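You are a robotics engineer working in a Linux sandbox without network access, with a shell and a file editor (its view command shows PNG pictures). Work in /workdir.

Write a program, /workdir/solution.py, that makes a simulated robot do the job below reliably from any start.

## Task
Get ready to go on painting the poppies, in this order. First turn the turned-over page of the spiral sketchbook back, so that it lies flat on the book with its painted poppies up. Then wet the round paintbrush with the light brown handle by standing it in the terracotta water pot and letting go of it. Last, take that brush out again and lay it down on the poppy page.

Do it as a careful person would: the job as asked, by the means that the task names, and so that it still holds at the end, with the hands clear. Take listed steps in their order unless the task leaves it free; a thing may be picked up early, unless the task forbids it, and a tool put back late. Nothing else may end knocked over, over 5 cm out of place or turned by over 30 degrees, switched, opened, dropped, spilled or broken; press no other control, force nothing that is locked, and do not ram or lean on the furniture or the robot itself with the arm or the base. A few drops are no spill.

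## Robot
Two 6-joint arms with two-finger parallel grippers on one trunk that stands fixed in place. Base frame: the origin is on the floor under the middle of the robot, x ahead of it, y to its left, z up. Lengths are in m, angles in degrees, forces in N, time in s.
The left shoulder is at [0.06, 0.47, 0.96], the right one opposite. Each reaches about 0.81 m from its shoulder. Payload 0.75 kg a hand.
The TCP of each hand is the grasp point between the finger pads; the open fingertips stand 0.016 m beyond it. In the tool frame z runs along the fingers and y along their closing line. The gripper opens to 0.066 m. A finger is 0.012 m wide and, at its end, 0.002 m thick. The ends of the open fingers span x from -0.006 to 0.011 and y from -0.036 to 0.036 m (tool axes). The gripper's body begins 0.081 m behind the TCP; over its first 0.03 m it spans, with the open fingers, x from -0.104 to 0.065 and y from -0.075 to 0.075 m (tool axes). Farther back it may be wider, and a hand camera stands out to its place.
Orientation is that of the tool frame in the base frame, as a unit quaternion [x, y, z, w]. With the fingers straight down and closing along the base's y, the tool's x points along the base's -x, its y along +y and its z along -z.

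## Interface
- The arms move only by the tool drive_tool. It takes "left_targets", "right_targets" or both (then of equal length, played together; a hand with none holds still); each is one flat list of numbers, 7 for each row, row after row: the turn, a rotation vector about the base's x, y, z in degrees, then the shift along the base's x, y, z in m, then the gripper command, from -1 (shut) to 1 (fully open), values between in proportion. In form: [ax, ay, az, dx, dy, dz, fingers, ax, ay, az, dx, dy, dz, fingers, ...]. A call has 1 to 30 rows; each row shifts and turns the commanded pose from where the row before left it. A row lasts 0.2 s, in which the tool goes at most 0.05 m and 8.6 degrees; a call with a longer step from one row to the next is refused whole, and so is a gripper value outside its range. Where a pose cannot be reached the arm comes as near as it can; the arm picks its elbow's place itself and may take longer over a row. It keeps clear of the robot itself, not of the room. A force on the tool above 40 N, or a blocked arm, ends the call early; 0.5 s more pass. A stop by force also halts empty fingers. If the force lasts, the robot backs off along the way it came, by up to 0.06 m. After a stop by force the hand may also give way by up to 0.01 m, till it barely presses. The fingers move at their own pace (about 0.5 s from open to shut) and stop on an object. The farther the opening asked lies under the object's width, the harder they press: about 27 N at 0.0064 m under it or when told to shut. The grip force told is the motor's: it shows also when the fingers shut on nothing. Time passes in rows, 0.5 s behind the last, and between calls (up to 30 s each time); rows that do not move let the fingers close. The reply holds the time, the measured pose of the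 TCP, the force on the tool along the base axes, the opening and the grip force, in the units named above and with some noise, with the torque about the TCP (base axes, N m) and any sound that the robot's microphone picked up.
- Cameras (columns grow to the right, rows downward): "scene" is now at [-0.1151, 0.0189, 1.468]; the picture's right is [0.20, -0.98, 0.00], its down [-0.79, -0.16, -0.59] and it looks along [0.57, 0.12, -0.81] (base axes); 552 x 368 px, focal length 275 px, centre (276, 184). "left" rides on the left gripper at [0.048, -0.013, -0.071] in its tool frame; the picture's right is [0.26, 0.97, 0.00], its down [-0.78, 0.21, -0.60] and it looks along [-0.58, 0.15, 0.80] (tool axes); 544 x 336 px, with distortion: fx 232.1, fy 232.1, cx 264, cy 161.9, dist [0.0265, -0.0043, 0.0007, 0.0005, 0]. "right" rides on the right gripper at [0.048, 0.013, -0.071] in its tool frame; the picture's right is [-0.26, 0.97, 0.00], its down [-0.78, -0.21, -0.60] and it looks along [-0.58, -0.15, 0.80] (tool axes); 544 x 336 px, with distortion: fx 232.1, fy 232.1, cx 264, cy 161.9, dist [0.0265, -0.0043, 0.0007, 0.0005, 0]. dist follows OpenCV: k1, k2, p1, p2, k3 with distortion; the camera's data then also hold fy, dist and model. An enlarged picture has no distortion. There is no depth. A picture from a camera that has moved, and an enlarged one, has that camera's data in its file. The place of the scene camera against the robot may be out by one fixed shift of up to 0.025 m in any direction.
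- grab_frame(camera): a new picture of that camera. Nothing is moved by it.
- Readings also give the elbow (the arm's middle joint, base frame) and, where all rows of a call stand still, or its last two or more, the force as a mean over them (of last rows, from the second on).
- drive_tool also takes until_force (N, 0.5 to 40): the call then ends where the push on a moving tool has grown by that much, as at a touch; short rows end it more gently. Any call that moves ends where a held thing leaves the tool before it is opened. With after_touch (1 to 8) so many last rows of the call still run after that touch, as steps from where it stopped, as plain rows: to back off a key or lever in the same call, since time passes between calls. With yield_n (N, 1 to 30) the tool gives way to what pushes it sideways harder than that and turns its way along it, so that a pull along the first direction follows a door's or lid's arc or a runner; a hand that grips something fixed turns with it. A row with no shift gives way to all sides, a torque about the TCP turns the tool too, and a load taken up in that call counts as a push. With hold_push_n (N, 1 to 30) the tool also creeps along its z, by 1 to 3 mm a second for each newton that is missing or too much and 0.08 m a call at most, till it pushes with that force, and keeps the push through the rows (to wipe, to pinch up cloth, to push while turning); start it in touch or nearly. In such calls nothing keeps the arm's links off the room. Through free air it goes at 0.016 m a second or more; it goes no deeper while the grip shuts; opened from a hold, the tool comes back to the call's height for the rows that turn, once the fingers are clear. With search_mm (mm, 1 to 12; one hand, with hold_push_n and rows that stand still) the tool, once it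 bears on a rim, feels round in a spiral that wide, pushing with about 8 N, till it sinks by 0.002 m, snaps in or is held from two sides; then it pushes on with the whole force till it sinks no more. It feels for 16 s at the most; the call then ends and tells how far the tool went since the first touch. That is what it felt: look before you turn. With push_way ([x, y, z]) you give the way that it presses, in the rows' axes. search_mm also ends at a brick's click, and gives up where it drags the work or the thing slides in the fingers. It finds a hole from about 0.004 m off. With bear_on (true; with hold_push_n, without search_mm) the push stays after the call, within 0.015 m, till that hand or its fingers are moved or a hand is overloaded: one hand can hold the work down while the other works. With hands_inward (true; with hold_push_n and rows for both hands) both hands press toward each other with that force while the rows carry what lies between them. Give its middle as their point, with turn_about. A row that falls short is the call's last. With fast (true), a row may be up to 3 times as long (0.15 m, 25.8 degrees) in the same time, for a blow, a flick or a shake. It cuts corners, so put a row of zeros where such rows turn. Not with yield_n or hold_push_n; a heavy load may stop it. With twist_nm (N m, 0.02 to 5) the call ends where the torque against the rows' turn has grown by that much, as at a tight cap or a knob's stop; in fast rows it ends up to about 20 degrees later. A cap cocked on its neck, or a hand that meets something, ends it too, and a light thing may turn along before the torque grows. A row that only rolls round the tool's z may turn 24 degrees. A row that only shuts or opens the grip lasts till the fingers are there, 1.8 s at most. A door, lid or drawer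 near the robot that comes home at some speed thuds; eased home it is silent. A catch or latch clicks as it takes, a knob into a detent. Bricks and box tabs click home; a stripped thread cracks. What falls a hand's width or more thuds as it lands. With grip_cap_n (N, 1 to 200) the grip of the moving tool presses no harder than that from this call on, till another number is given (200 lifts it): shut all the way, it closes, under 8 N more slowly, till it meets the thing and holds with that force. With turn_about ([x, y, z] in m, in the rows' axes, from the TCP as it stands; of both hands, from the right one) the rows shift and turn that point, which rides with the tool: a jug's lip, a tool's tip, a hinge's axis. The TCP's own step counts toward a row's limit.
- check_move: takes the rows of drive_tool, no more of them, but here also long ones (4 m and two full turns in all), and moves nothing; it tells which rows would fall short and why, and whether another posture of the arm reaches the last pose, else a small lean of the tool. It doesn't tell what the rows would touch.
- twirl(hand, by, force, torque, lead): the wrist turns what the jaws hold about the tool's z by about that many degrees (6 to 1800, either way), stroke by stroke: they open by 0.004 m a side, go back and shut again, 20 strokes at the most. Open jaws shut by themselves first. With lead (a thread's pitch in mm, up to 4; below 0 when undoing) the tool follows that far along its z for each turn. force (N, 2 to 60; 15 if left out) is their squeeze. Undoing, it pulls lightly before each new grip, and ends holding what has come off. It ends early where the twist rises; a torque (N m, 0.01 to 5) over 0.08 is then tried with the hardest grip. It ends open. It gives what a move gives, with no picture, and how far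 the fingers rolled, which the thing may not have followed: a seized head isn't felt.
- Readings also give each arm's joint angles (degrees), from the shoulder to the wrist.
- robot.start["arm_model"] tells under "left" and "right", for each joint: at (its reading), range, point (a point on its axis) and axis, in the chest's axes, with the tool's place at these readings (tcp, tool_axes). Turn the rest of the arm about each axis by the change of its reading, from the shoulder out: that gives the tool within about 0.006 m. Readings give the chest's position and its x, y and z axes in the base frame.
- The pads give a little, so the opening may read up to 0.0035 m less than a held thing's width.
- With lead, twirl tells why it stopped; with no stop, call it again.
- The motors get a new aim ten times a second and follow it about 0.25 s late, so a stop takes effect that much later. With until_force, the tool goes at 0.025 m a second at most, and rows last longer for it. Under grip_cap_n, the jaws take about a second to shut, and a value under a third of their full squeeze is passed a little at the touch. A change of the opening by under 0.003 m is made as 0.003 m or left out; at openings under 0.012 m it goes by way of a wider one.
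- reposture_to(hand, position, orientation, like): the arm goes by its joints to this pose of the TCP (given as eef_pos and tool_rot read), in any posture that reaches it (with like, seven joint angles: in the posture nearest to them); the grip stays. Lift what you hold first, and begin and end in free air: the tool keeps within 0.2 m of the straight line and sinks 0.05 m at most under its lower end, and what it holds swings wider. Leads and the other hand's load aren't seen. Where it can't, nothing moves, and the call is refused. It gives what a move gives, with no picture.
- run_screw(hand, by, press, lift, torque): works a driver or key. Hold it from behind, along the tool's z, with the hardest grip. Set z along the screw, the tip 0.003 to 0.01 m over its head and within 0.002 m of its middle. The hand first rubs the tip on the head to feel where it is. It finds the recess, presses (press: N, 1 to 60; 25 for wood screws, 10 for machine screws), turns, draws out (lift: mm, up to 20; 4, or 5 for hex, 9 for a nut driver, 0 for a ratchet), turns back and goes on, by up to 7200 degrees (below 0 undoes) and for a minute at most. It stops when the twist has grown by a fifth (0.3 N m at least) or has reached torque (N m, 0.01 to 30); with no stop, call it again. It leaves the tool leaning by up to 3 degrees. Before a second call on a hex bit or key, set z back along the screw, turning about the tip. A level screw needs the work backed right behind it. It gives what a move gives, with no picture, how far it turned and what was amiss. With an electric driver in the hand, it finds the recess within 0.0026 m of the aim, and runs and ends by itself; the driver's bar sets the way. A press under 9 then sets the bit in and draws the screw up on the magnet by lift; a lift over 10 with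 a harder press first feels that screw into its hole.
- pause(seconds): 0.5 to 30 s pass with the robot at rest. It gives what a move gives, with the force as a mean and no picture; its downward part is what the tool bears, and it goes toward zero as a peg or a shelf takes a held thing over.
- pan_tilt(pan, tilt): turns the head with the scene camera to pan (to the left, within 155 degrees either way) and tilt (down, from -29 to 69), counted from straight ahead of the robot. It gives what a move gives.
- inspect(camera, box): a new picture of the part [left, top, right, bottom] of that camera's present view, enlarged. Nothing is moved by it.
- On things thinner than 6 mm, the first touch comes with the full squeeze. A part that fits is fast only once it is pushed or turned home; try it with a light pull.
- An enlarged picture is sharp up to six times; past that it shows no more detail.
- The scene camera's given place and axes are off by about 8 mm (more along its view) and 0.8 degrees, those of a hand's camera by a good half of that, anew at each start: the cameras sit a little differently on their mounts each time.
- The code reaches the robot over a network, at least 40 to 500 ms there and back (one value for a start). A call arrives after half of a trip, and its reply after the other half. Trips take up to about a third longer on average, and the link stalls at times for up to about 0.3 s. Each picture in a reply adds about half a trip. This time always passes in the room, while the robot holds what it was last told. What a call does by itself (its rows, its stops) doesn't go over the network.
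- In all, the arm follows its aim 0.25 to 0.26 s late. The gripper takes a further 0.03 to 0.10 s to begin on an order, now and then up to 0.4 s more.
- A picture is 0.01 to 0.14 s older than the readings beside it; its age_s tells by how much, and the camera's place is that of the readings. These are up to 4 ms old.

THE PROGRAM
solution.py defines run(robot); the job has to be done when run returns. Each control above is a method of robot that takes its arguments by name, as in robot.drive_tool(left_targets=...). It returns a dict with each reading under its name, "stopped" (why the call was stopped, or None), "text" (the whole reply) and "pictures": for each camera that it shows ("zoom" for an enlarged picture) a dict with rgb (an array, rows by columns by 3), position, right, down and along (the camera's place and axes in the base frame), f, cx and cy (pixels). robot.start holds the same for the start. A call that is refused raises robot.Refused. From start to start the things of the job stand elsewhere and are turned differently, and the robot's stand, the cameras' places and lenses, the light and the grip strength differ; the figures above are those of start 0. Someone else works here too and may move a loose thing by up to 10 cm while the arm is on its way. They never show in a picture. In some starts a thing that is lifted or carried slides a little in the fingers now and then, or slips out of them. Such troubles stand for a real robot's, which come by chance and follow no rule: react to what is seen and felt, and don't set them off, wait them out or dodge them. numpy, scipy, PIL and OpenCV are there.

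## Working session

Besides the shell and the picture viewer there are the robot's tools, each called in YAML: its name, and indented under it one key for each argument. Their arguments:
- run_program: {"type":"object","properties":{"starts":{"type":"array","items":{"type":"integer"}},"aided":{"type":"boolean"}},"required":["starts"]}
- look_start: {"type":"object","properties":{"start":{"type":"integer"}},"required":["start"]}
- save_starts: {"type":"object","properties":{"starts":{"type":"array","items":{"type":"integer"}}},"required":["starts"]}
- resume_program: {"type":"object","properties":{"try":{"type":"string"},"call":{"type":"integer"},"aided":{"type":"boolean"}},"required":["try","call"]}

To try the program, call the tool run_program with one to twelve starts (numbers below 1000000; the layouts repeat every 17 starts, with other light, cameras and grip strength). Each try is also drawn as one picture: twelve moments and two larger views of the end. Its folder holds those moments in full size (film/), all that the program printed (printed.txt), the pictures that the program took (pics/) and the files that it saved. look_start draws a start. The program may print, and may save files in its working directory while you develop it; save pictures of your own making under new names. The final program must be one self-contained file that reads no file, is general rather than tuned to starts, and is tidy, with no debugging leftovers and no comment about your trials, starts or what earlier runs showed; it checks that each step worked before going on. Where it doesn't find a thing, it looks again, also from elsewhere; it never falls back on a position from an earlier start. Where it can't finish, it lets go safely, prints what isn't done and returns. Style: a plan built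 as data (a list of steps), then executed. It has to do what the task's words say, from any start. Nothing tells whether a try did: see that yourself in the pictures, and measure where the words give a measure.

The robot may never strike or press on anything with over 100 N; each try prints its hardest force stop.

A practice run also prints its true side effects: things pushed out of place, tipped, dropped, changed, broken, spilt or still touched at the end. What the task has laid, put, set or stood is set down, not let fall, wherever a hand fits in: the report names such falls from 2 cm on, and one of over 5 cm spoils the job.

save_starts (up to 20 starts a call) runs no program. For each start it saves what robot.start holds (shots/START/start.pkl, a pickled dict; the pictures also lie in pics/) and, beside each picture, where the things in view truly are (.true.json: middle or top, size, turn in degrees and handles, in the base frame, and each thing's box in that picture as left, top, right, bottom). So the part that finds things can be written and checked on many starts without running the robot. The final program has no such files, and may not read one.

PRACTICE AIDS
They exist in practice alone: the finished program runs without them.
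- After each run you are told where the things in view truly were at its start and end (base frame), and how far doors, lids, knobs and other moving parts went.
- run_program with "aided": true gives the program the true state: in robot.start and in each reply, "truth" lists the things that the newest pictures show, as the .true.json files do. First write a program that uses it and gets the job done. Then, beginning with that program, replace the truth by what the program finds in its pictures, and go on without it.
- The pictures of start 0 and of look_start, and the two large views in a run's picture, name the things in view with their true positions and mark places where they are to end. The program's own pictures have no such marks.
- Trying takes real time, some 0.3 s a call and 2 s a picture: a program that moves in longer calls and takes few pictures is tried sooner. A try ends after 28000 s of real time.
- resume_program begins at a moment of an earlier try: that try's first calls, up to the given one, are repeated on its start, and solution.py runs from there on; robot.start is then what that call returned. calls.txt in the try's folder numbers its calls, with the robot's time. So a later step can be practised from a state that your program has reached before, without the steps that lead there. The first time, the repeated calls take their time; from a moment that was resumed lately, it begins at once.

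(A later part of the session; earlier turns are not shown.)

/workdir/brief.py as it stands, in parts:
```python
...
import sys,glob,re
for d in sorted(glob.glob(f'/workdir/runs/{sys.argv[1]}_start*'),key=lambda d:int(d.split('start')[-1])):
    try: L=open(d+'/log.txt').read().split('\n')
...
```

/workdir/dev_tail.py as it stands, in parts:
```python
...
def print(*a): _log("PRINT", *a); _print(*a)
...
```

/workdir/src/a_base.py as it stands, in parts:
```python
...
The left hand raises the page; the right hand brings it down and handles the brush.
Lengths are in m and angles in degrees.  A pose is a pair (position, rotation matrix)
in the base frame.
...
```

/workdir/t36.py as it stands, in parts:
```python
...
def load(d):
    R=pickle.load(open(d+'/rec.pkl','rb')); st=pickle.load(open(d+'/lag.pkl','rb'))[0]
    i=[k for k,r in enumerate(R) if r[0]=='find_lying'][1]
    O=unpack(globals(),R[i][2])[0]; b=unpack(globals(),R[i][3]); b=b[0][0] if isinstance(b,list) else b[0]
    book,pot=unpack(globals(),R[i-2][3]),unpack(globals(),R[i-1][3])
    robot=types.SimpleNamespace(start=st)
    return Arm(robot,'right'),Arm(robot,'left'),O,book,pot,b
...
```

run_program:
  starts: [695676,286283,828127,401142,887632,770946,939248,826013,728128,592216,34005,937948]
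  aided: false

```text
start 695676: the program ran to its end; ended at 274 s after 184 calls; force stops 0; side effects: none; picture: runs/023_start695676/film.png
truly, at the start (base frame, m): poppy page middle [0.487, 0.105, 0.811], turned to 152.0 degrees (shut 0.0, open 160.0); round paintbrush middle [0.652, -0.29, 0.753], turned -90.0 degrees; terracotta water pot middle [0.565, -0.383, 0.795], turned -70.0 degrees; sketchbook middle [0.584, -0.072, 0.761], turned -61.0 degrees; palette lid middle [0.516, 0.212, 0.754], turned -84.0 degrees; paint palette middle [0.517, 0.217, 0.765], turned -84.0 degrees
truly, at the end (base frame, m): poppy page middle [0.59, -0.082, 0.765], turned to -0.0 degrees (shut 0.0, open 160.0); round paintbrush middle [0.584, -0.08, 0.77], turned 105.0 degrees; terracotta water pot middle [0.565, -0.383, 0.795], turned -70.0 degrees; sketchbook middle [0.584, -0.071, 0.761], turned -61.0 degrees
truly, parts that move: poppy page turns from 0 (shut) to 160 (open) degrees: 152 at the start, -0 to 152 on the way, -0 at the end; dryer switch slides from 0 (shut) to 12 (open) mm: -0 at the start, -0 to -0 on the way, -0 at the end; bamboo slats turns from 115 (shut) to 0 (open) degrees: 115.5 at the start, 115.5 to 115.5 on the way, 115.5 at the end; bamboo slats turns from 62 (shut) to 0 (open) degrees: 62.3 at the start, 62.3 to 62.3 on the way, 62.3 at the end; bamboo slats turns from 30 (shut) to 0 (open) degrees: 2.3 at the start, 2.3 to 2.3 on the way, 2.3 at the end; bamboo slats turns from 30 (shut) to 0 (open) degrees: 0 at the start, 0 to 0 on the way, 0 at the end; bamboo slats turns from 34 (shut) to 0 (open) degrees: 33.7 at the start, 33.7 to 33.7 on the way, 33.7 at the end; bamboo slats turns from 30 (shut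) to 0 (open) degrees: -0 at the start, -0 to -0 on the way, -0 at the end
Done: the page is turned back, and the wetted brush lies on it.

start 286283: the program ran to its end; ended at 307 s after 180 calls; force stops 0; side effects: none; picture: runs/023_start286283/film.png
truly, at the start (base frame, m): poppy page middle [0.487, 0.155, 0.811], turned to 152.0 degrees (shut 0.0, open 160.0); round paintbrush middle [0.652, -0.24, 0.753], turned -90.0 degrees; terracotta water pot middle [0.513, -0.347, 0.795], turned 43.0 degrees; sketchbook middle [0.584, -0.022, 0.761], turned -61.0 degrees
truly, at the end (base frame, m): poppy page middle [0.59, -0.032, 0.765], turned to -0.0 degrees (shut 0.0, open 160.0); terracotta water pot middle [0.513, -0.347, 0.795], turned 43.0 degrees; sketchbook middle [0.584, -0.021, 0.761], turned -62.0 degrees
truly, parts that move: poppy page turns from 0 (shut) to 160 (open) degrees: 152 at the start, -0 to 152 on the way, -0 at the end; dryer switch slides from 0 (shut) to 12 (open) mm: -0 at the start, -0 to -0 on the way, -0 at the end; bamboo slats turns from 62 (shut) to 0 (open) degrees: 62.3 at the start, 62.3 to 62.3 on the way, 62.3 at the end; bamboo slats turns from 30 (shut) to 0 (open) degrees: 2.3 at the start, 2.3 to 2.3 on the way, 2.3 at the end; bamboo slats turns from 34 (shut) to 0 (open) degrees: 33.7 at the start, 33.7 to 33.7 on the way, 33.7 at the end; bamboo slats turns from 115 (shut) to 0 (open) degrees: 115.5 at the start, 115.5 to 115.5 on the way, 115.5 at the end; bamboo slats turns from 30 (shut) to 0 (open) degrees: -0 at the start, -0 to -0 on the way, -0 at the end; bamboo slats turns from 30 (shut) to 0 (open) degrees: 0 at the start, 0 to 0 on the way, 0 at the end
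Done: the page is turned back, and the wetted brush lies on it.

start 828127: the program ran to its end; ended at 256 s after 182 calls; force stops 0; side effects: none; picture: runs/023_start828127/film.png
truly, at the start (base frame, m): poppy page middle [0.487, 0.105, 0.811], turned to 152.0 degrees (shut 0.0, open 160.0); round paintbrush middle [0.652, -0.29, 0.753], turned -90.0 degrees; terracotta water pot middle [0.577, -0.43, 0.795], turned -95.0 degrees; sketchbook middle [0.584, -0.072, 0.761], turned -61.0 degrees; palette lid middle [0.516, 0.212, 0.754], turned -84.0 degrees; paint palette middle [0.517, 0.217, 0.765], turned -84.0 degrees
truly, at the end (base frame, m): poppy page middle [0.589, -0.083, 0.765], turned to -0.0 degrees (shut 0.0, open 160.0); round paintbrush middle [0.584, -0.077, 0.77], turned 90.0 degrees; terracotta water pot middle [0.577, -0.43, 0.795], turned -95.0 degrees; sketchbook middle [0.584, -0.072, 0.761], turned -61.0 degrees
truly, parts that move: poppy page turns from 0 (shut) to 160 (open) degrees: 152 at the start, -0 to 152 on the way, -0 at the end; dryer switch slides from 0 (shut) to 12 (open) mm: -0 at the start, -0 to -0 on the way, -0 at the end; bamboo slats turns from 115 (shut) to 0 (open) degrees: 115.5 at the start, 115.5 to 115.5 on the way, 115.5 at the end; bamboo slats turns from 62 (shut) to 0 (open) degrees: 62.3 at the start, 62.3 to 62.3 on the way, 62.3 at the end; bamboo slats turns from 30 (shut) to 0 (open) degrees: 2.3 at the start, 2.3 to 2.3 on the way, 2.3 at the end; bamboo slats turns from 30 (shut) to 0 (open) degrees: 0 at the start, 0 to 0 on the way, 0 at the end; bamboo slats turns from 34 (shut) to 0 (open) degrees: 33.7 at the start, 33.7 to 33.7 on the way, 33.7 at the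 end; bamboo slats turns from 30 (shut) to 0 (open) degrees: -0 at the start, -0 to -0 on the way, -0 at the end
Done: the page is turned back, and the wetted brush lies on it.

start 401142: the program ran to its end; ended at 337 s after 180 calls; force stops 0; side effects: none; picture: runs/023_start401142/film.png
truly, at the start (base frame, m): poppy page middle [0.487, 0.155, 0.811], turned to 152.0 degrees (shut 0.0, open 160.0); round paintbrush middle [0.652, -0.24, 0.753], turned -90.0 degrees; terracotta water pot middle [0.614, -0.347, 0.795], turned -18.0 degrees; sketchbook middle [0.584, -0.022, 0.761], turned -61.0 degrees
truly, at the end (base frame, m): poppy page middle [0.589, -0.033, 0.765], turned to -0.0 degrees (shut 0.0, open 160.0); terracotta water pot middle [0.614, -0.347, 0.795], turned -18.0 degrees; sketchbook middle [0.584, -0.022, 0.761], turned -61.0 degrees
truly, parts that move: poppy page turns from 0 (shut) to 160 (open) degrees: 152 at the start, -0 to 152 on the way, -0 at the end; dryer switch slides from 0 (shut) to 12 (open) mm: -0 at the start, -0 to -0 on the way, -0 at the end; bamboo slats turns from 115 (shut) to 0 (open) degrees: 115.5 at the start, 115.5 to 115.5 on the way, 115.5 at the end; bamboo slats turns from 62 (shut) to 0 (open) degrees: 62.3 at the start, 62.3 to 62.3 on the way, 62.3 at the end; bamboo slats turns from 30 (shut) to 0 (open) degrees: 2.3 at the start, 2.3 to 2.3 on the way, 2.3 at the end; bamboo slats turns from 30 (shut) to 0 (open) degrees: 0 at the start, 0 to 0 on the way, 0 at the end; bamboo slats turns from 34 (shut) to 0 (open) degrees: 33.7 at the start, 33.7 to 33.7 on the way, 33.7 at the end; bamboo slats turns from 30 (shut) to 0 (open) degrees: -0 at the start, -0 to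 -0 on the way, -0 at the end
Done: the page is turned back, and the wetted brush lies on it.

start 887632: the program ran to its end; ended at 267 s after 180 calls; force stops 0; side effects: none; picture: runs/023_start887632/film.png
truly, at the start (base frame, m): poppy page middle [0.437, 0.155, 0.811], turned to 152.0 degrees (shut 0.0, open 160.0); round paintbrush middle [0.602, -0.24, 0.753], turned -90.0 degrees; terracotta water pot middle [0.554, -0.353, 0.795], turned -37.0 degrees; sketchbook middle [0.534, -0.022, 0.761], turned -61.0 degrees; palette lid middle [0.466, 0.262, 0.754], turned -84.0 degrees; paint palette middle [0.467, 0.267, 0.765], turned -84.0 degrees
truly, at the end (base frame, m): poppy page middle [0.539, -0.035, 0.765], turned to -0.0 degrees (shut 0.0, open 160.0); round paintbrush middle [0.534, -0.031, 0.77], turned 90.0 degrees; terracotta water pot middle [0.554, -0.353, 0.795], turned -37.0 degrees; sketchbook middle [0.533, -0.024, 0.761], turned -61.0 degrees; dryer switch middle [0.536, -0.498, 0.795], slid to -0.0 (shut 0.0, open 0.012)
truly, parts that move: poppy page turns from 0 (shut) to 160 (open) degrees: 152 at the start, -0 to 152 on the way, -0 at the end; dryer switch slides from 0 (shut) to 12 (open) mm: -0 at the start, -0 to -0 on the way, -0 at the end; bamboo slats turns from 62 (shut) to 0 (open) degrees: 62.3 at the start, 62.3 to 62.3 on the way, 62.3 at the end; bamboo slats turns from 30 (shut) to 0 (open) degrees: 2.3 at the start, 2.3 to 2.3 on the way, 2.3 at the end; bamboo slats turns from 30 (shut) to 0 (open) degrees: 0 at the start, 0 to 0 on the way, 0 at the end; bamboo slats turns from 34 (shut) to 0 (open) degrees: 33.7 at the start, 33.7 to 33.7 on the way, 33.7 at the end; bamboo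 slats turns from 30 (shut) to 0 (open) degrees: -0 at the start, -0 to -0 on the way, -0 at the end; bamboo slats turns from 115 (shut) to 0 (open) degrees: 115.5 at the start, 115.5 to 115.5 on the way, 115.5 at the end
Done: the page is turned back, and the wetted brush lies on it.

start 770946: the program ran to its end; ended at 309 s after 179 calls; force stops 0; side effects: none; picture: runs/023_start770946/film.png
truly, at the start (base frame, m): poppy page middle [0.437, 0.155, 0.811], turned to 152.0 degrees (shut 0.0, open 160.0); round paintbrush middle [0.602, -0.24, 0.753], turned -90.0 degrees; terracotta water pot middle [0.547, -0.335, 0.795], turned -146.0 degrees; sketchbook middle [0.534, -0.022, 0.761], turned -61.0 degrees; palette lid middle [0.466, 0.262, 0.754], turned -84.0 degrees; paint palette middle [0.467, 0.267, 0.765], turned -84.0 degrees
truly, at the end (base frame, m): poppy page middle [0.539, -0.032, 0.765], turned to -0.0 degrees (shut 0.0, open 160.0); round paintbrush middle [0.551, -0.048, 0.77], turned 105.0 degrees; terracotta water pot middle [0.547, -0.335, 0.795], turned -146.0 degrees; sketchbook middle [0.534, -0.021, 0.761], turned -62.0 degrees; dryer switch middle [0.536, -0.498, 0.795], slid to -0.0 (shut 0.0, open 0.012)
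truly, parts that move: poppy page turns from 0 (shut) to 160 (open) degrees: 152 at the start, -0 to 152 on the way, -0 at the end; dryer switch slides from 0 (shut) to 12 (open) mm: -0 at the start, -0 to -0 on the way, -0 at the end; bamboo slats turns from 115 (shut) to 0 (open) degrees: 115.5 at the start, 115.5 to 115.5 on the way, 115.5 at the end; bamboo slats turns from 62 (shut) to 0 (open) degrees: 62.3 at the start, 62.3 to 62.3 on the way, 62.3 at the end; bamboo slats turns from 30 (shut) to 0 (open) degrees: 2.3 at the start, 2.3 to 2.3 on the way, 2.3 at the end; bamboo slats turns from 30 (shut) to 0 (open) degrees: 0 at the start, 0 to 0 on the way, 0 at the end; bamboo slats turns from 34 (shut) to 0 (open) degrees: 33.7 at the start, 33.7 to 33.7 on the way, 33.7 at the end; bamboo slats turns from 30 (shut) to 0 (open) degrees: -0 at the start, -0 to -0 on the way, -0 at the end
Done: the page is turned back, and the wetted brush lies on it.

start 939248: the program ran to its end; ended at 265 s after 178 calls; force stops 0; side effects: none; picture: runs/023_start939248/film.png
truly, at the start (base frame, m): poppy page middle [0.437, 0.155, 0.811], turned to 152.0 degrees (shut 0.0, open 160.0); round paintbrush middle [0.602, -0.24, 0.753], turned -90.0 degrees; terracotta water pot middle [0.512, -0.333, 0.795], turned -44.0 degrees; sketchbook middle [0.534, -0.022, 0.761], turned -61.0 degrees; palette lid middle [0.466, 0.262, 0.754], turned -84.0 degrees; paint palette middle [0.467, 0.267, 0.765], turned -84.0 degrees
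truly, at the end (base frame, m): poppy page middle [0.54, -0.033, 0.765], turned to -0.0 degrees (shut 0.0, open 160.0); round paintbrush middle [0.535, -0.03, 0.77], turned 91.0 degrees; terracotta water pot middle [0.512, -0.333, 0.795], turned -44.0 degrees; sketchbook middle [0.534, -0.022, 0.761], turned -61.0 degrees; dryer switch middle [0.536, -0.498, 0.795], slid to -0.0 (shut 0.0, open 0.012)
truly, parts that move: poppy page turns from 0 (shut) to 160 (open) degrees: 152 at the start, -0 to 152 on the way, -0 at the end; dryer switch slides from 0 (shut) to 12 (open) mm: -0 at the start, -0 to -0 on the way, -0 at the end; bamboo slats turns from 62 (shut) to 0 (open) degrees: 62.3 at the start, 62.3 to 62.3 on the way, 62.3 at the end; bamboo slats turns from 30 (shut) to 0 (open) degrees: 2.3 at the start, 2.3 to 2.3 on the way, 2.3 at the end; bamboo slats turns from 30 (shut) to 0 (open) degrees: 0 at the start, 0 to 0 on the way, 0 at the end; bamboo slats turns from 34 (shut) to 0 (open) degrees: 33.7 at the start, 33.7 to 33.7 on the way, 33.7 at the end; bamboo slats turns from 30 (shut) to 0 (open) degrees: -0 at the start, -0 to -0 on the way, -0 at the end; bamboo slats turns from 115 (shut) to 0 (open) degrees: 115.5 at the start, 115.5 to 115.5 on the way, 115.5 at the end
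Done: the page is turned back, and the wetted brush lies on it.

start 826013: the program ran to its end; ended at 324 s after 176 calls; force stops 0; side effects: none; picture: runs/023_start826013/film.png
truly, at the start (base frame, m): poppy page middle [0.387, 0.155, 0.811], turned to 152.0 degrees (shut 0.0, open 160.0); round paintbrush middle [0.552, -0.24, 0.753], turned -90.0 degrees; terracotta water pot middle [0.398, -0.291, 0.795], turned -100.0 degrees; sketchbook middle [0.484, -0.022, 0.761], turned -61.0 degrees; palette lid middle [0.416, 0.262, 0.754], turned -84.0 degrees; paint palette middle [0.417, 0.267, 0.765], turned -84.0 degrees
truly, at the end (base frame, m): poppy page middle [0.49, -0.028, 0.765], turned to -0.0 degrees (shut 0.0, open 160.0); round paintbrush middle [0.488, -0.027, 0.77], turned 90.0 degrees; terracotta water pot middle [0.398, -0.291, 0.795], turned -100.0 degrees; sketchbook middle [0.485, -0.018, 0.761], turned -62.0 degrees; dryer switch middle [0.486, -0.498, 0.795], slid to -0.0 (shut 0.0, open 0.012); pencil sketch middle [0.464, 0.541, 0.75], its own corners [[0.347, 0.68, 0.751], [0.372, 0.384, 0.75], [0.581, 0.402, 0.75], [0.556, 0.698, 0.75]], 100% lying open; cordless hair dryer middle [0.486, -0.539, 0.779], turned -90.0 degrees; paint palette middle [0.417, 0.267, 0.765], turned -84.0 degrees
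truly, parts that move: poppy page turns from 0 (shut) to 160 (open) degrees: 152 at the start, -0 to 152 on the way, -0 at the end; dryer switch slides from 0 (shut) to 12 (open) mm: -0 at the start, -0 to -0 on the way, -0 at the end; bamboo slats turns from 115 (shut) to 0 (open) degrees: 115.5 at the start, 115.5 to 115.5 on the way, 115.5 at the end; bamboo slats turns from 62 (shut) to 0 (open) degrees: 62.3 at the start, 62.3 to 62.3 on the way, 62.3 at the end; bamboo slats turns from 30 (shut) to 0 (open) degrees: 2.3 at the start, 2.3 to 2.3 on the way, 2.3 at the end; bamboo slats turns from 30 (shut) to 0 (open) degrees: 0 at the start, 0 to 0 on the way, 0 at the end; bamboo slats turns from 34 (shut) to 0 (open) degrees: 33.7 at the start, 33.7 to 33.7 on the way, 33.7 at the end; bamboo slats turns from 30 (shut) to 0 (open) degrees: -0 at the start, -0 to -0 on the way, -0 at the end
Done: the page is turned back, and the wetted brush lies on it.

start 728128: the program ran to its end; ended at 275 s after 180 calls; force stops 0; side effects: none; picture: runs/023_start728128/film.png
truly, at the start (base frame, m): poppy page middle [0.437, 0.155, 0.811], turned to 152.0 degrees (shut 0.0, open 160.0); round paintbrush middle [0.602, -0.24, 0.753], turned -90.0 degrees; terracotta water pot middle [0.463, -0.344, 0.795], turned 72.0 degrees; sketchbook middle [0.534, -0.022, 0.761], turned -61.0 degrees; palette lid middle [0.466, 0.262, 0.754], turned -84.0 degrees; paint palette middle [0.467, 0.267, 0.765], turned -84.0 degrees
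truly, at the end (base frame, m): poppy page middle [0.54, -0.032, 0.765], turned to -0.0 degrees (shut 0.0, open 160.0); round paintbrush middle [0.536, -0.033, 0.77], turned 90.0 degrees; terracotta water pot middle [0.463, -0.344, 0.795], turned 72.0 degrees; sketchbook middle [0.534, -0.022, 0.761], turned -61.0 degrees; dryer switch middle [0.536, -0.498, 0.795], slid to -0.0 (shut 0.0, open 0.012)
truly, parts that move: poppy page turns from 0 (shut) to 160 (open) degrees: 152 at the start, -0 to 152 on the way, -0 at the end; dryer switch slides from 0 (shut) to 12 (open) mm: -0 at the start, -0 to -0 on the way, -0 at the end; bamboo slats turns from 115 (shut) to 0 (open) degrees: 115.5 at the start, 115.5 to 115.5 on the way, 115.5 at the end; bamboo slats turns from 62 (shut) to 0 (open) degrees: 62.3 at the start, 62.3 to 62.3 on the way, 62.3 at the end; bamboo slats turns from 30 (shut) to 0 (open) degrees: 2.3 at the start, 2.3 to 2.3 on the way, 2.3 at the end; bamboo slats turns from 34 (shut) to 0 (open) degrees: 33.7 at the start, 33.7 to 33.7 on the way, 33.7 at the end; bamboo slats turns from 30 (shut) to 0 (open) degrees: -0 at the start, -0 to -0 on the way, -0 at the end; bamboo slats turns from 30 (shut) to 0 (open) degrees: -0 at the start, -0 to -0 on the way, -0 at the end
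Done: the page is turned back, and the wetted brush lies on it.

start 592216: the program ran to its end; ended at 251 s after 180 calls; force stops 0; side effects: none; picture: runs/023_start592216/film.png
truly, at the start (base frame, m): poppy page middle [0.437, 0.155, 0.811], turned to 152.0 degrees (shut 0.0, open 160.0); round paintbrush middle [0.602, -0.24, 0.753], turned -90.0 degrees; terracotta water pot middle [0.546, -0.36, 0.795], turned -84.0 degrees; sketchbook middle [0.534, -0.022, 0.761], turned -61.0 degrees; palette lid middle [0.466, 0.262, 0.754], turned -84.0 degrees; paint palette middle [0.467, 0.267, 0.765], turned -84.0 degrees
truly, at the end (base frame, m): poppy page middle [0.539, -0.033, 0.765], turned to -0.0 degrees (shut 0.0, open 160.0); round paintbrush middle [0.542, -0.046, 0.77], turned 105.0 degrees; terracotta water pot middle [0.546, -0.36, 0.795], turned -84.0 degrees; sketchbook middle [0.534, -0.022, 0.761], turned -61.0 degrees; dryer switch middle [0.536, -0.498, 0.795], slid to -0.0 (shut 0.0, open 0.012)
truly, parts that move: poppy page turns from 0 (shut) to 160 (open) degrees: 152 at the start, -0 to 152 on the way, -0 at the end; dryer switch slides from 0 (shut) to 12 (open) mm: -0 at the start, -0 to -0 on the way, -0 at the end; bamboo slats turns from 115 (shut) to 0 (open) degrees: 115.5 at the start, 115.5 to 115.5 on the way, 115.5 at the end; bamboo slats turns from 62 (shut) to 0 (open) degrees: 62.3 at the start, 62.3 to 62.3 on the way, 62.3 at the end; bamboo slats turns from 30 (shut) to 0 (open) degrees: 2.3 at the start, 2.3 to 2.3 on the way, 2.3 at the end; bamboo slats turns from 30 (shut) to 0 (open) degrees: 0 at the start, 0 to 0 on the way, 0 at the end; bamboo slats turns from 34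 (shut) to 0 (open) degrees: 33.7 at the start, 33.7 to 33.7 on the way, 33.7 at the end; bamboo slats turns from 30 (shut) to 0 (open) degrees: -0 at the start, -0 to -0 on the way, -0 at the end
Done: the page is turned back, and the wetted brush lies on it.

start 34005: the program ran to its end; ended at 271 s after 177 calls; force stops 0; side effects: none; picture: runs/023_start34005/film.png
truly, at the start (base frame, m): poppy page middle [0.437, 0.105, 0.811], turned to 152.0 degrees (shut 0.0, open 160.0); round paintbrush middle [0.602, -0.29, 0.753], turned -90.0 degrees; terracotta water pot middle [0.467, -0.399, 0.795], turned 170.0 degrees; sketchbook middle [0.534, -0.072, 0.761], turned -61.0 degrees; palette lid middle [0.466, 0.212, 0.754], turned -84.0 degrees; paint palette middle [0.467, 0.217, 0.765], turned -84.0 degrees
truly, at the end (base frame, m): poppy page middle [0.54, -0.084, 0.765], turned to -0.0 degrees (shut 0.0, open 160.0); round paintbrush middle [0.535, -0.083, 0.77], turned 91.0 degrees; terracotta water pot middle [0.467, -0.399, 0.795], turned 170.0 degrees; sketchbook middle [0.534, -0.073, 0.761], turned -61.0 degrees; dryer switch middle [0.536, -0.548, 0.795], slid to -0.0 (shut 0.0, open 0.012); pencil sketch middle [0.514, 0.491, 0.75], its own corners [[0.397, 0.63, 0.751], [0.422, 0.334, 0.75], [0.631, 0.352, 0.75], [0.606, 0.648, 0.75]], 100% lying open
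truly, parts that move: poppy page turns from 0 (shut) to 160 (open) degrees: 152 at the start, -0 to 152 on the way, -0 at the end; dryer switch slides from 0 (shut) to 12 (open) mm: -0 at the start, -0 to -0 on the way, -0 at the end; bamboo slats turns from 115 (shut) to 0 (open) degrees: 115.5 at the start, 115.5 to 115.5 on the way, 115.5 at the end; bamboo slats turns from 62 (shut) to 0 (open) degrees: 62.3 at the start, 62.3 to 62.3 on the way, 62.3 at the end; bamboo slats turns from 30 (shut) to 0 (open) degrees: 2.3 at the start, 2.3 to 2.3 on the way, 2.3 at the end; bamboo slats turns from 34 (shut) to 0 (open) degrees: 33.7 at the start, 33.7 to 33.7 on the way, 33.7 at the end; bamboo slats turns from 30 (shut) to 0 (open) degrees: -0 at the start, -0 to -0 on the way, -0 at the end; bamboo slats turns from 30 (shut) to 0 (open) degrees: -0 at the start, -0 to -0 on the way, -0 at the end
Done: the page is turned back, and the wetted brush lies on it.

start 937948: the program ran to its end; ended at 270 s after 184 calls; force stops 0; side effects: none; picture: runs/023_start937948/film.png
truly, at the start (base frame, m): poppy page middle [0.387, 0.105, 0.811], turned to 152.0 degrees (shut 0.0, open 160.0); round paintbrush middle [0.552, -0.29, 0.753], turned -90.0 degrees; terracotta water pot middle [0.494, -0.381, 0.795], turned 162.0 degrees; sketchbook middle [0.484, -0.072, 0.761], turned -61.0 degrees; palette lid middle [0.416, 0.212, 0.754], turned -84.0 degrees; paint palette middle [0.417, 0.217, 0.765], turned -84.0 degrees
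truly, at the end (base frame, m): poppy page middle [0.489, -0.082, 0.765], turned to -0.0 degrees (shut 0.0, open 160.0); round paintbrush middle [0.484, -0.081, 0.77], turned 90.0 degrees; terracotta water pot middle [0.494, -0.381, 0.795], turned 162.0 degrees; sketchbook middle [0.484, -0.072, 0.761], turned -61.0 degrees; dryer switch middle [0.486, -0.548, 0.795], slid to -0.0 (shut 0.0, open 0.012); pencil sketch middle [0.464, 0.491, 0.75], its own corners [[0.347, 0.63, 0.751], [0.372, 0.334, 0.75], [0.581, 0.352, 0.75], [0.556, 0.648, 0.75]], 100% lying open; cordless hair dryer middle [0.486, -0.589, 0.779], turned -90.0 degrees
truly, parts that move: poppy page turns from 0 (shut) to 160 (open) degrees: 152 at the start, -0 to 152 on the way, -0 at the end; dryer switch slides from 0 (shut) to 12 (open) mm: -0 at the start, -0 to -0 on the way, -0 at the end; bamboo slats turns from 115 (shut) to 0 (open) degrees: 115.5 at the start, 115.5 to 115.5 on the way, 115.5 at the end; bamboo slats turns from 62 (shut) to 0 (open) degrees: 62.3 at the start, 62.3 to 62.3 on the way, 62.3 at the end; bamboo slats turns from 30 (shut) to 0 (open) degrees: 2.3 at the start, 2.3 to 2.3 on the way, 2.3 at the end; bamboo slats turns from 34 (shut) to 0 (open) degrees: 33.7 at the start, 33.7 to 33.7 on the way, 33.7 at the end; bamboo slats turns from 30 (shut) to 0 (open) degrees: -0 at the start, -0 to -0 on the way, -0 at the end; bamboo slats turns from -34 (shut) to 0 (open) degrees: -33.7 at the start, -33.7 to -33.7 on the way, -33.7 at the end
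Done: the page is turned back, and the wetted brush lies on it.
```

View /workdir/runs/023_start286283/film.png

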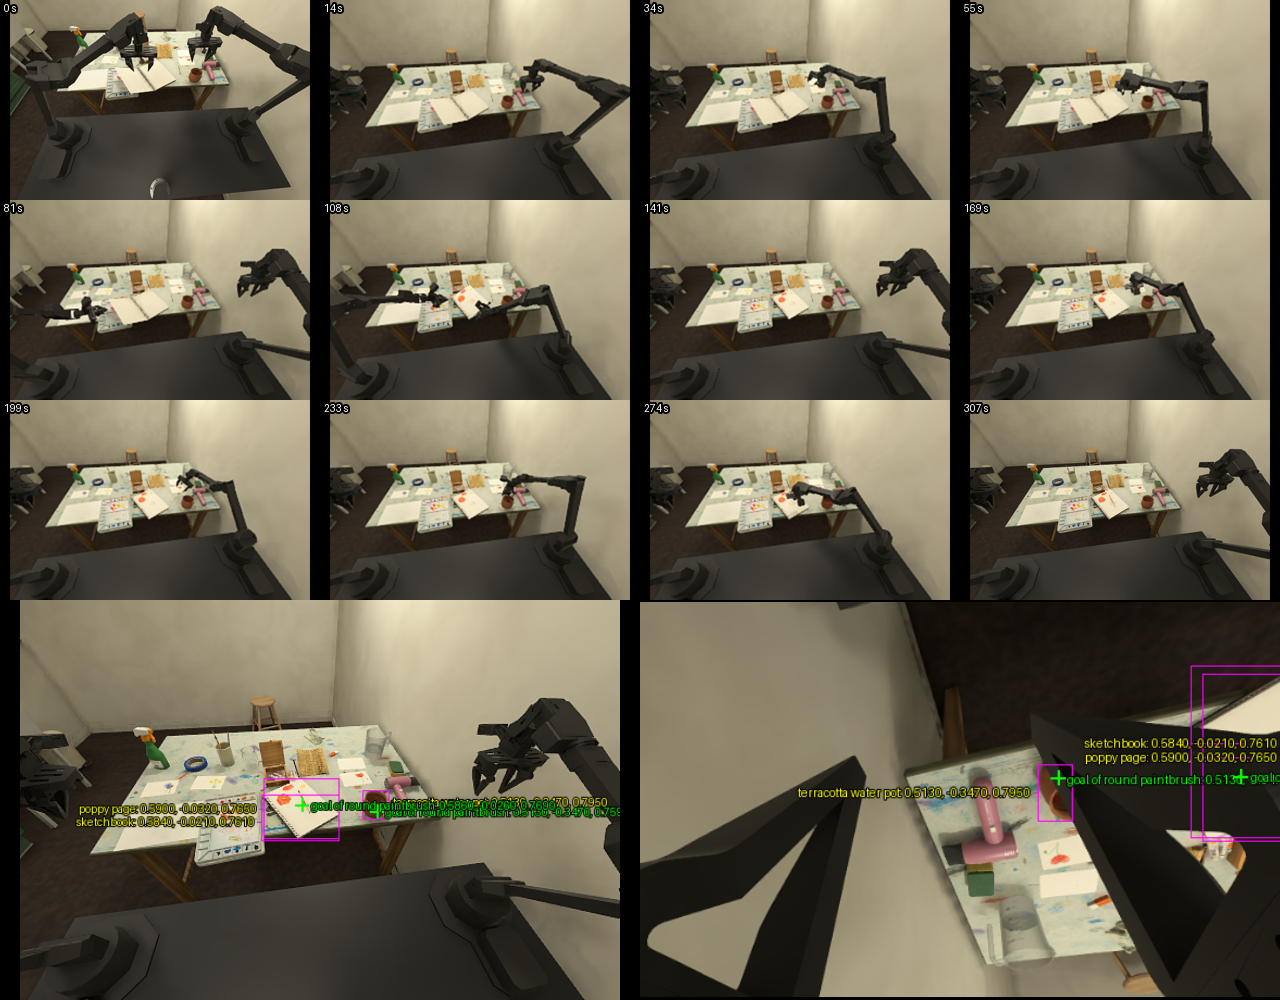

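```bash
cd /workdir; ls runs/023_start286283/pics | tr '\n' ' '; echo; cut -c1-110 runs/023_start286283/calls.txt | tail -62
```

```text
000_left.json 000_left.png 000_right.json 000_right.png 000_scene.json 000_scene.png 006_scene.json 006_scene.png 007_zoom.json 007_zoom.png 008_zoom.json 008_zoom.png 009_zoom.json 009_zoom.png 010_zoom.json 010_zoom.png 011_zoom.json 011_zoom.png 012_zoom.json 012_zoom.png 016_right.json 016_right.png 020_right.json 020_right.png 024_right.json 024_right.png 028_right.json 028_right.png 034_right.json 034_right.png 038_right.json 038_right.png 042_zoom.json 042_zoom.png 043_zoom.json 043_zoom.png 044_zoom.json 044_zoom.png 045_zoom.json 045_zoom.png 046_zoom.json 046_zoom.png 047_zoom.json 047_zoom.png 048_zoom.json 048_zoom.png 055_zoom.json 055_zoom.png 059_zoom.json 059_zoom.png 079_zoom.json 079_zoom.png 080_zoom.json 080_zoom.png 081_zoom.json 081_zoom.png 082_zoom.json 082_zoom.png 083_zoom.json 083_zoom.png 084_zoom.json 084_zoom.png 085_zoom.json 085_zoom.png 091_zoom.json 091_zoom.png 092_right.json 092_right.png 093_zoom.json 093_zoom.png 112_right.json 112_right.png 113_zoom.json 113_zoom.png 114_zoom.json 114_zoom.png 115_zoom.json 115_zoom.png 128_zoom.json 128_zoom.png 129_right.json 129_right.png 130_zoom.json 130_zoom.png 135_zoom.json 135_zoom.png 136_right.json 136_right.png 137_zoom.json 137_zoom.png 150_right.json 150_right.png 151_zoom.json 151_zoom.png 153_right.json 153_right.png 154_zoom.json 154_zoom.png 155_zoom.json 155_zoom.png 160_zoom.json 160_zoom.png 165_zoom.json 165_zoom.png 166_right.json 166_right.png 167_zoom.json 167_zoom.png 170_zoom.json 170_zoom.png 171_right.json 171_right.png 172_zoom.json 172_zoom.png 179_right.json 179_right.png 181_zoom.json 181_zoom.png 186_right.json 186_right.png 187_zoom.json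 187_zoom.png 188_zoom.json 188_zoom.png 189_zoom.json 189_zoom.png 205_zoom.json 205_zoom.png 206_zoom.json 206_zoom.png 207_zoom.json 207_zoom.png 208_zoom.json 208_zoom.png 209_zoom.json 209_zoom.png 210_zoom.json 210_zoom.png 211_zoom.json 211_zoom.png 
119 215.0 s drive_tool
120 216.0 s drive_tool
121 216.9 s drive_tool
122 218.3 s drive_tool
123 220.7 s drive_tool
124 220.9 s grab_frame
125 221.4 s inspect
126 226.5 s drive_tool
127 226.8 s grab_frame
128 227.2 s inspect
129 227.9 s inspect
130 232.1 s drive_tool
131 233.3 s drive_tool
132 234.4 s drive_tool
133 234.7 s inspect
134 236.3 s drive_tool
135 238.2 s drive_tool
136 239.8 s drive_tool
137 242.6 s pause
138 242.9 s inspect
139 243.4 s grab_frame
140 243.8 s inspect
141 246.6 s drive_tool
142 246.9 s inspect
143 247.3 s grab_frame
144 247.8 s inspect
145 250.1 s drive_tool
146 252.1 s drive_tool
147 253.2 s drive_tool
148 254.4 s drive_tool
149 255.8 s drive_tool
150 259.5 s drive_tool
151 259.8 s grab_frame
152 260.2 s inspect
153 267.6 s drive_tool
154 269.0 s drive_tool
155 270.2 s drive_tool
156 271.4 s drive_tool
157 271.6 s grab_frame
158 272.0 s inspect
159 272.8 s inspect
160 274.0 s inspect
161 276.0 s drive_tool
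162 277.0 s drive_tool
163 278.0 s drive_tool
164 279.0 s drive_tool
165 280.0 s drive_tool
166 280.9 s drive_tool
167 282.0 s drive_tool
168 283.8 s drive_tool
169 286.0 s drive_tool
170 287.4 s drive_tool
171 288.6 s drive_tool
172 295.3 s drive_tool
173 299.9 s drive_tool
174 300.1 s inspect
175 300.5 s inspect
176 300.9 s inspect
177 301.3 s inspect
178 301.7 s inspect
179 302.1 s inspect
180 306.4 s inspect
```

```bash
cd /workdir; cat > check.py <<'E'
"""python3 check.py NNN: for each try, the brush in the pot after letting go (scene, hand) and the page at the end."""
import sys,glob,json,os,cv2,numpy as np
def cam(p):
    j=json.load(open(p[:-3]+'json')); return j
def cells(d):
    calls=[l.split() for l in open(d+'/calls.txt') if l[0].isdigit()]
    looks=[c for c in calls if c[-1] in('inspect','grab_frame')]
    pics=[p for p in sorted(glob.glob(d+'/pics/*.png')) if not os.path.basename(p).startswith('000')]
    assert len(looks)==len(pics),(d,len(looks),len(pics))
    at={int(c[0]):p for c,p in zip(looks,pics)}
    n=[int(c[0]) for c in calls if c[-1]=='pause'][-1]
    after=[at[k] for k in sorted(at) if k>n]
    pot=cv2.imread(after[0]); hand=cv2.imread(next(p for p in after if 'right' in p))
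    sq=lambda im:cv2.resize(im[:,(im.shape[1]-im.shape[0])//2:][:,:im.shape[0]],(230,230),interpolation=cv2.INTER_AREA)
    last=[];k=max(at)
    while k in at: last.append(at[k]); k-=1
    xs,ys=np.meshgrid(np.linspace(0.76,0.3,230),np.linspace(0.17,-0.29,230),indexing='ij')
    P=np.stack([xs,ys,0*xs+0.765],-1); out=np.zeros((230,230,3),np.uint8)
    for p in last:
        j=cam(p); L=(P-j['position'])@np.array([j['right'],j['down'],j['along']]).T
        u=(L[...,0]/L[...,2]*j['f']+j['cx']).astype(np.float32); v=(L[...,1]/L[...,2]*j['f']+j['cy']).astype(np.float32)
        im=cv2.imread(p); ok=(u>1)&(v>1)&(u<im.shape[1]-2)&(v<im.shape[0]-2)
        out[ok]=cv2.remap(im,u,v,cv2.INTER_LINEAR)[ok]
    h,w=pot.shape[:2]; pot=pot[h//8:h-h//8]
    row=np.hstack([sq(pot),sq(hand),out]); cv2.putText(row,d.split('start')[-1],(4,16),0,0.55,(0,255,0),2); return row
ds=sorted(glob.glob(f'/workdir/runs/{sys.argv[1]}_start*'),key=os.path.getmtime)
rows=[cells(d) for d in ds]; rows+=[0*rows[0]]*(len(rows)%2)
cv2.imwrite('/workdir/view/check.png',np.vstack([np.hstack(rows[i:i+2]) for i in range(0,len(rows),2)]))
E
python3 check.py 023; cat runs/023_start*/printed.txt | sort | uniq -c
```

```text
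     12 Done: the page is turned back, and the wetted brush lies on it.
```

View /workdir/view/check.png

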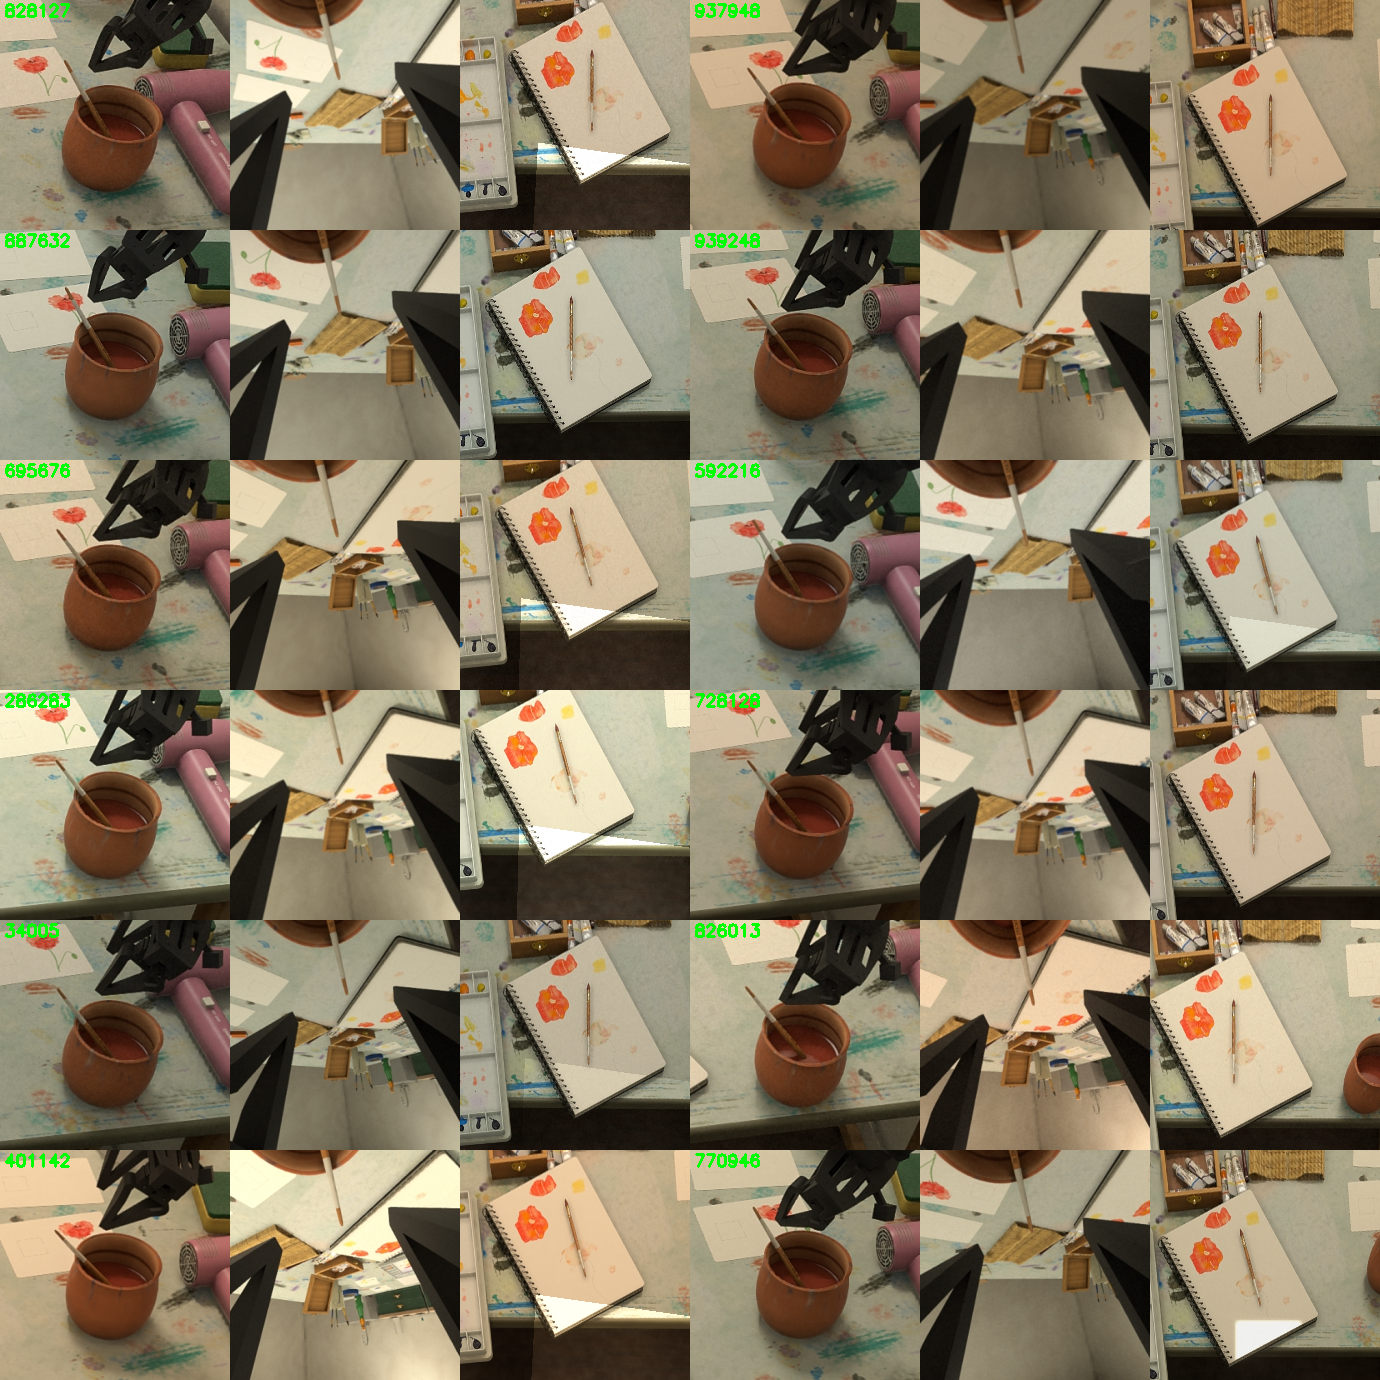

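```bash
cd /workdir; python3 - <<'E'
import glob,cv2,numpy as np
p=sorted(glob.glob('runs/023_start770946/pics/*zoom.png'))[-7:]
ims=[cv2.resize(cv2.imread(f),(414,276),interpolation=cv2.INTER_AREA) for f in p]
ims.append(cv2.resize(cv2.imread(sorted(glob.glob('runs/023_start770946/film/*.png'))[-1]),(414,276),interpolation=cv2.INTER_AREA)); ims.append(0*ims[0])
cv2.imwrite('view/patch.png',np.vstack([np.hstack(ims[i:i+3]) for i in (0,3,6)])); print(p)
E
```

```text
['runs/023_start770946/pics/205_zoom.png', 'runs/023_start770946/pics/206_zoom.png', 'runs/023_start770946/pics/207_zoom.png', 'runs/023_start770946/pics/208_zoom.png', 'runs/023_start770946/pics/209_zoom.png', 'runs/023_start770946/pics/210_zoom.png', 'runs/023_start770946/pics/211_zoom.png']
```

View /workdir/view/patch.png

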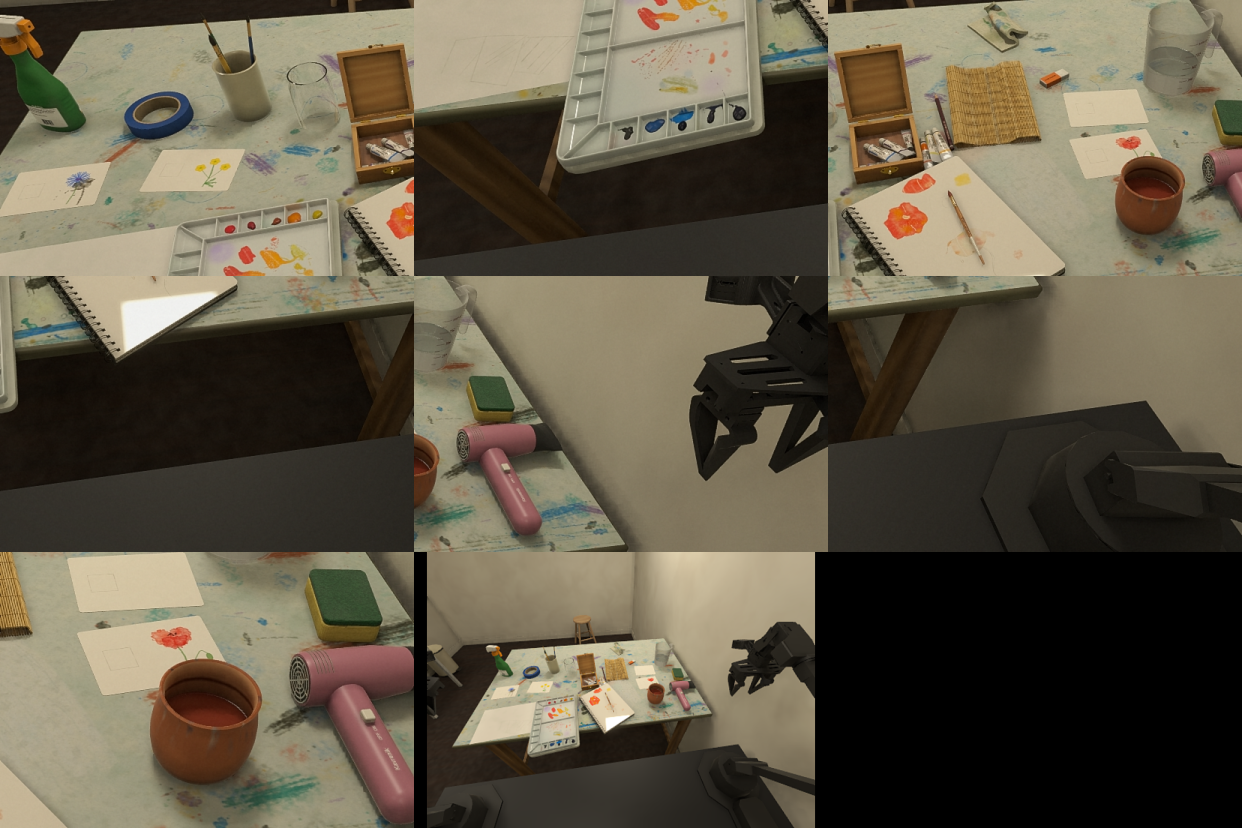

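```bash
cd /workdir; python3 - <<'E'
import glob,cv2,numpy as np
d='runs/023_start770946/'
film=sorted(glob.glob(d+'film/*.png')); print(film)
ims=[]
for f in (film[1],film[6],film[11]):
    im=cv2.imread(f); h,w=im.shape[:2]; c=im[int(h*.42):int(h*.72),int(w*.3):int(w*.6)]
    c=cv2.resize(c,(414,276),interpolation=cv2.INTER_CUBIC); cv2.putText(c,f.split('/')[-1],(4,16),0,0.55,(0,255,0),2); ims.append(c)
R=sorted(glob.glob(d+'pics/*right.png'))
for f in (R[5],R[6],R[-1]):
    c=cv2.resize(cv2.imread(f),(414,276)); cv2.putText(c,f.split('/')[-1],(4,16),0,0.55,(0,255,0),2); ims.append(c)
cv2.imwrite('view/patch.png',np.vstack([np.hstack(ims[i:i+3]) for i in (0,3)]))
E
```

```text
['runs/023_start770946/film/00_0s.png', 'runs/023_start770946/film/01_15s.png', 'runs/023_start770946/film/02_36s.png', 'runs/023_start770946/film/03_56s.png', 'runs/023_start770946/film/04_74s.png', 'runs/023_start770946/film/05_99s.png', 'runs/023_start770946/film/06_132s.png', 'runs/023_start770946/film/07_157s.png', 'runs/023_start770946/film/08_185s.png', 'runs/023_start770946/film/09_223s.png', 'runs/023_start770946/film/10_268s.png', 'runs/023_start770946/film/11_309s.png']
```

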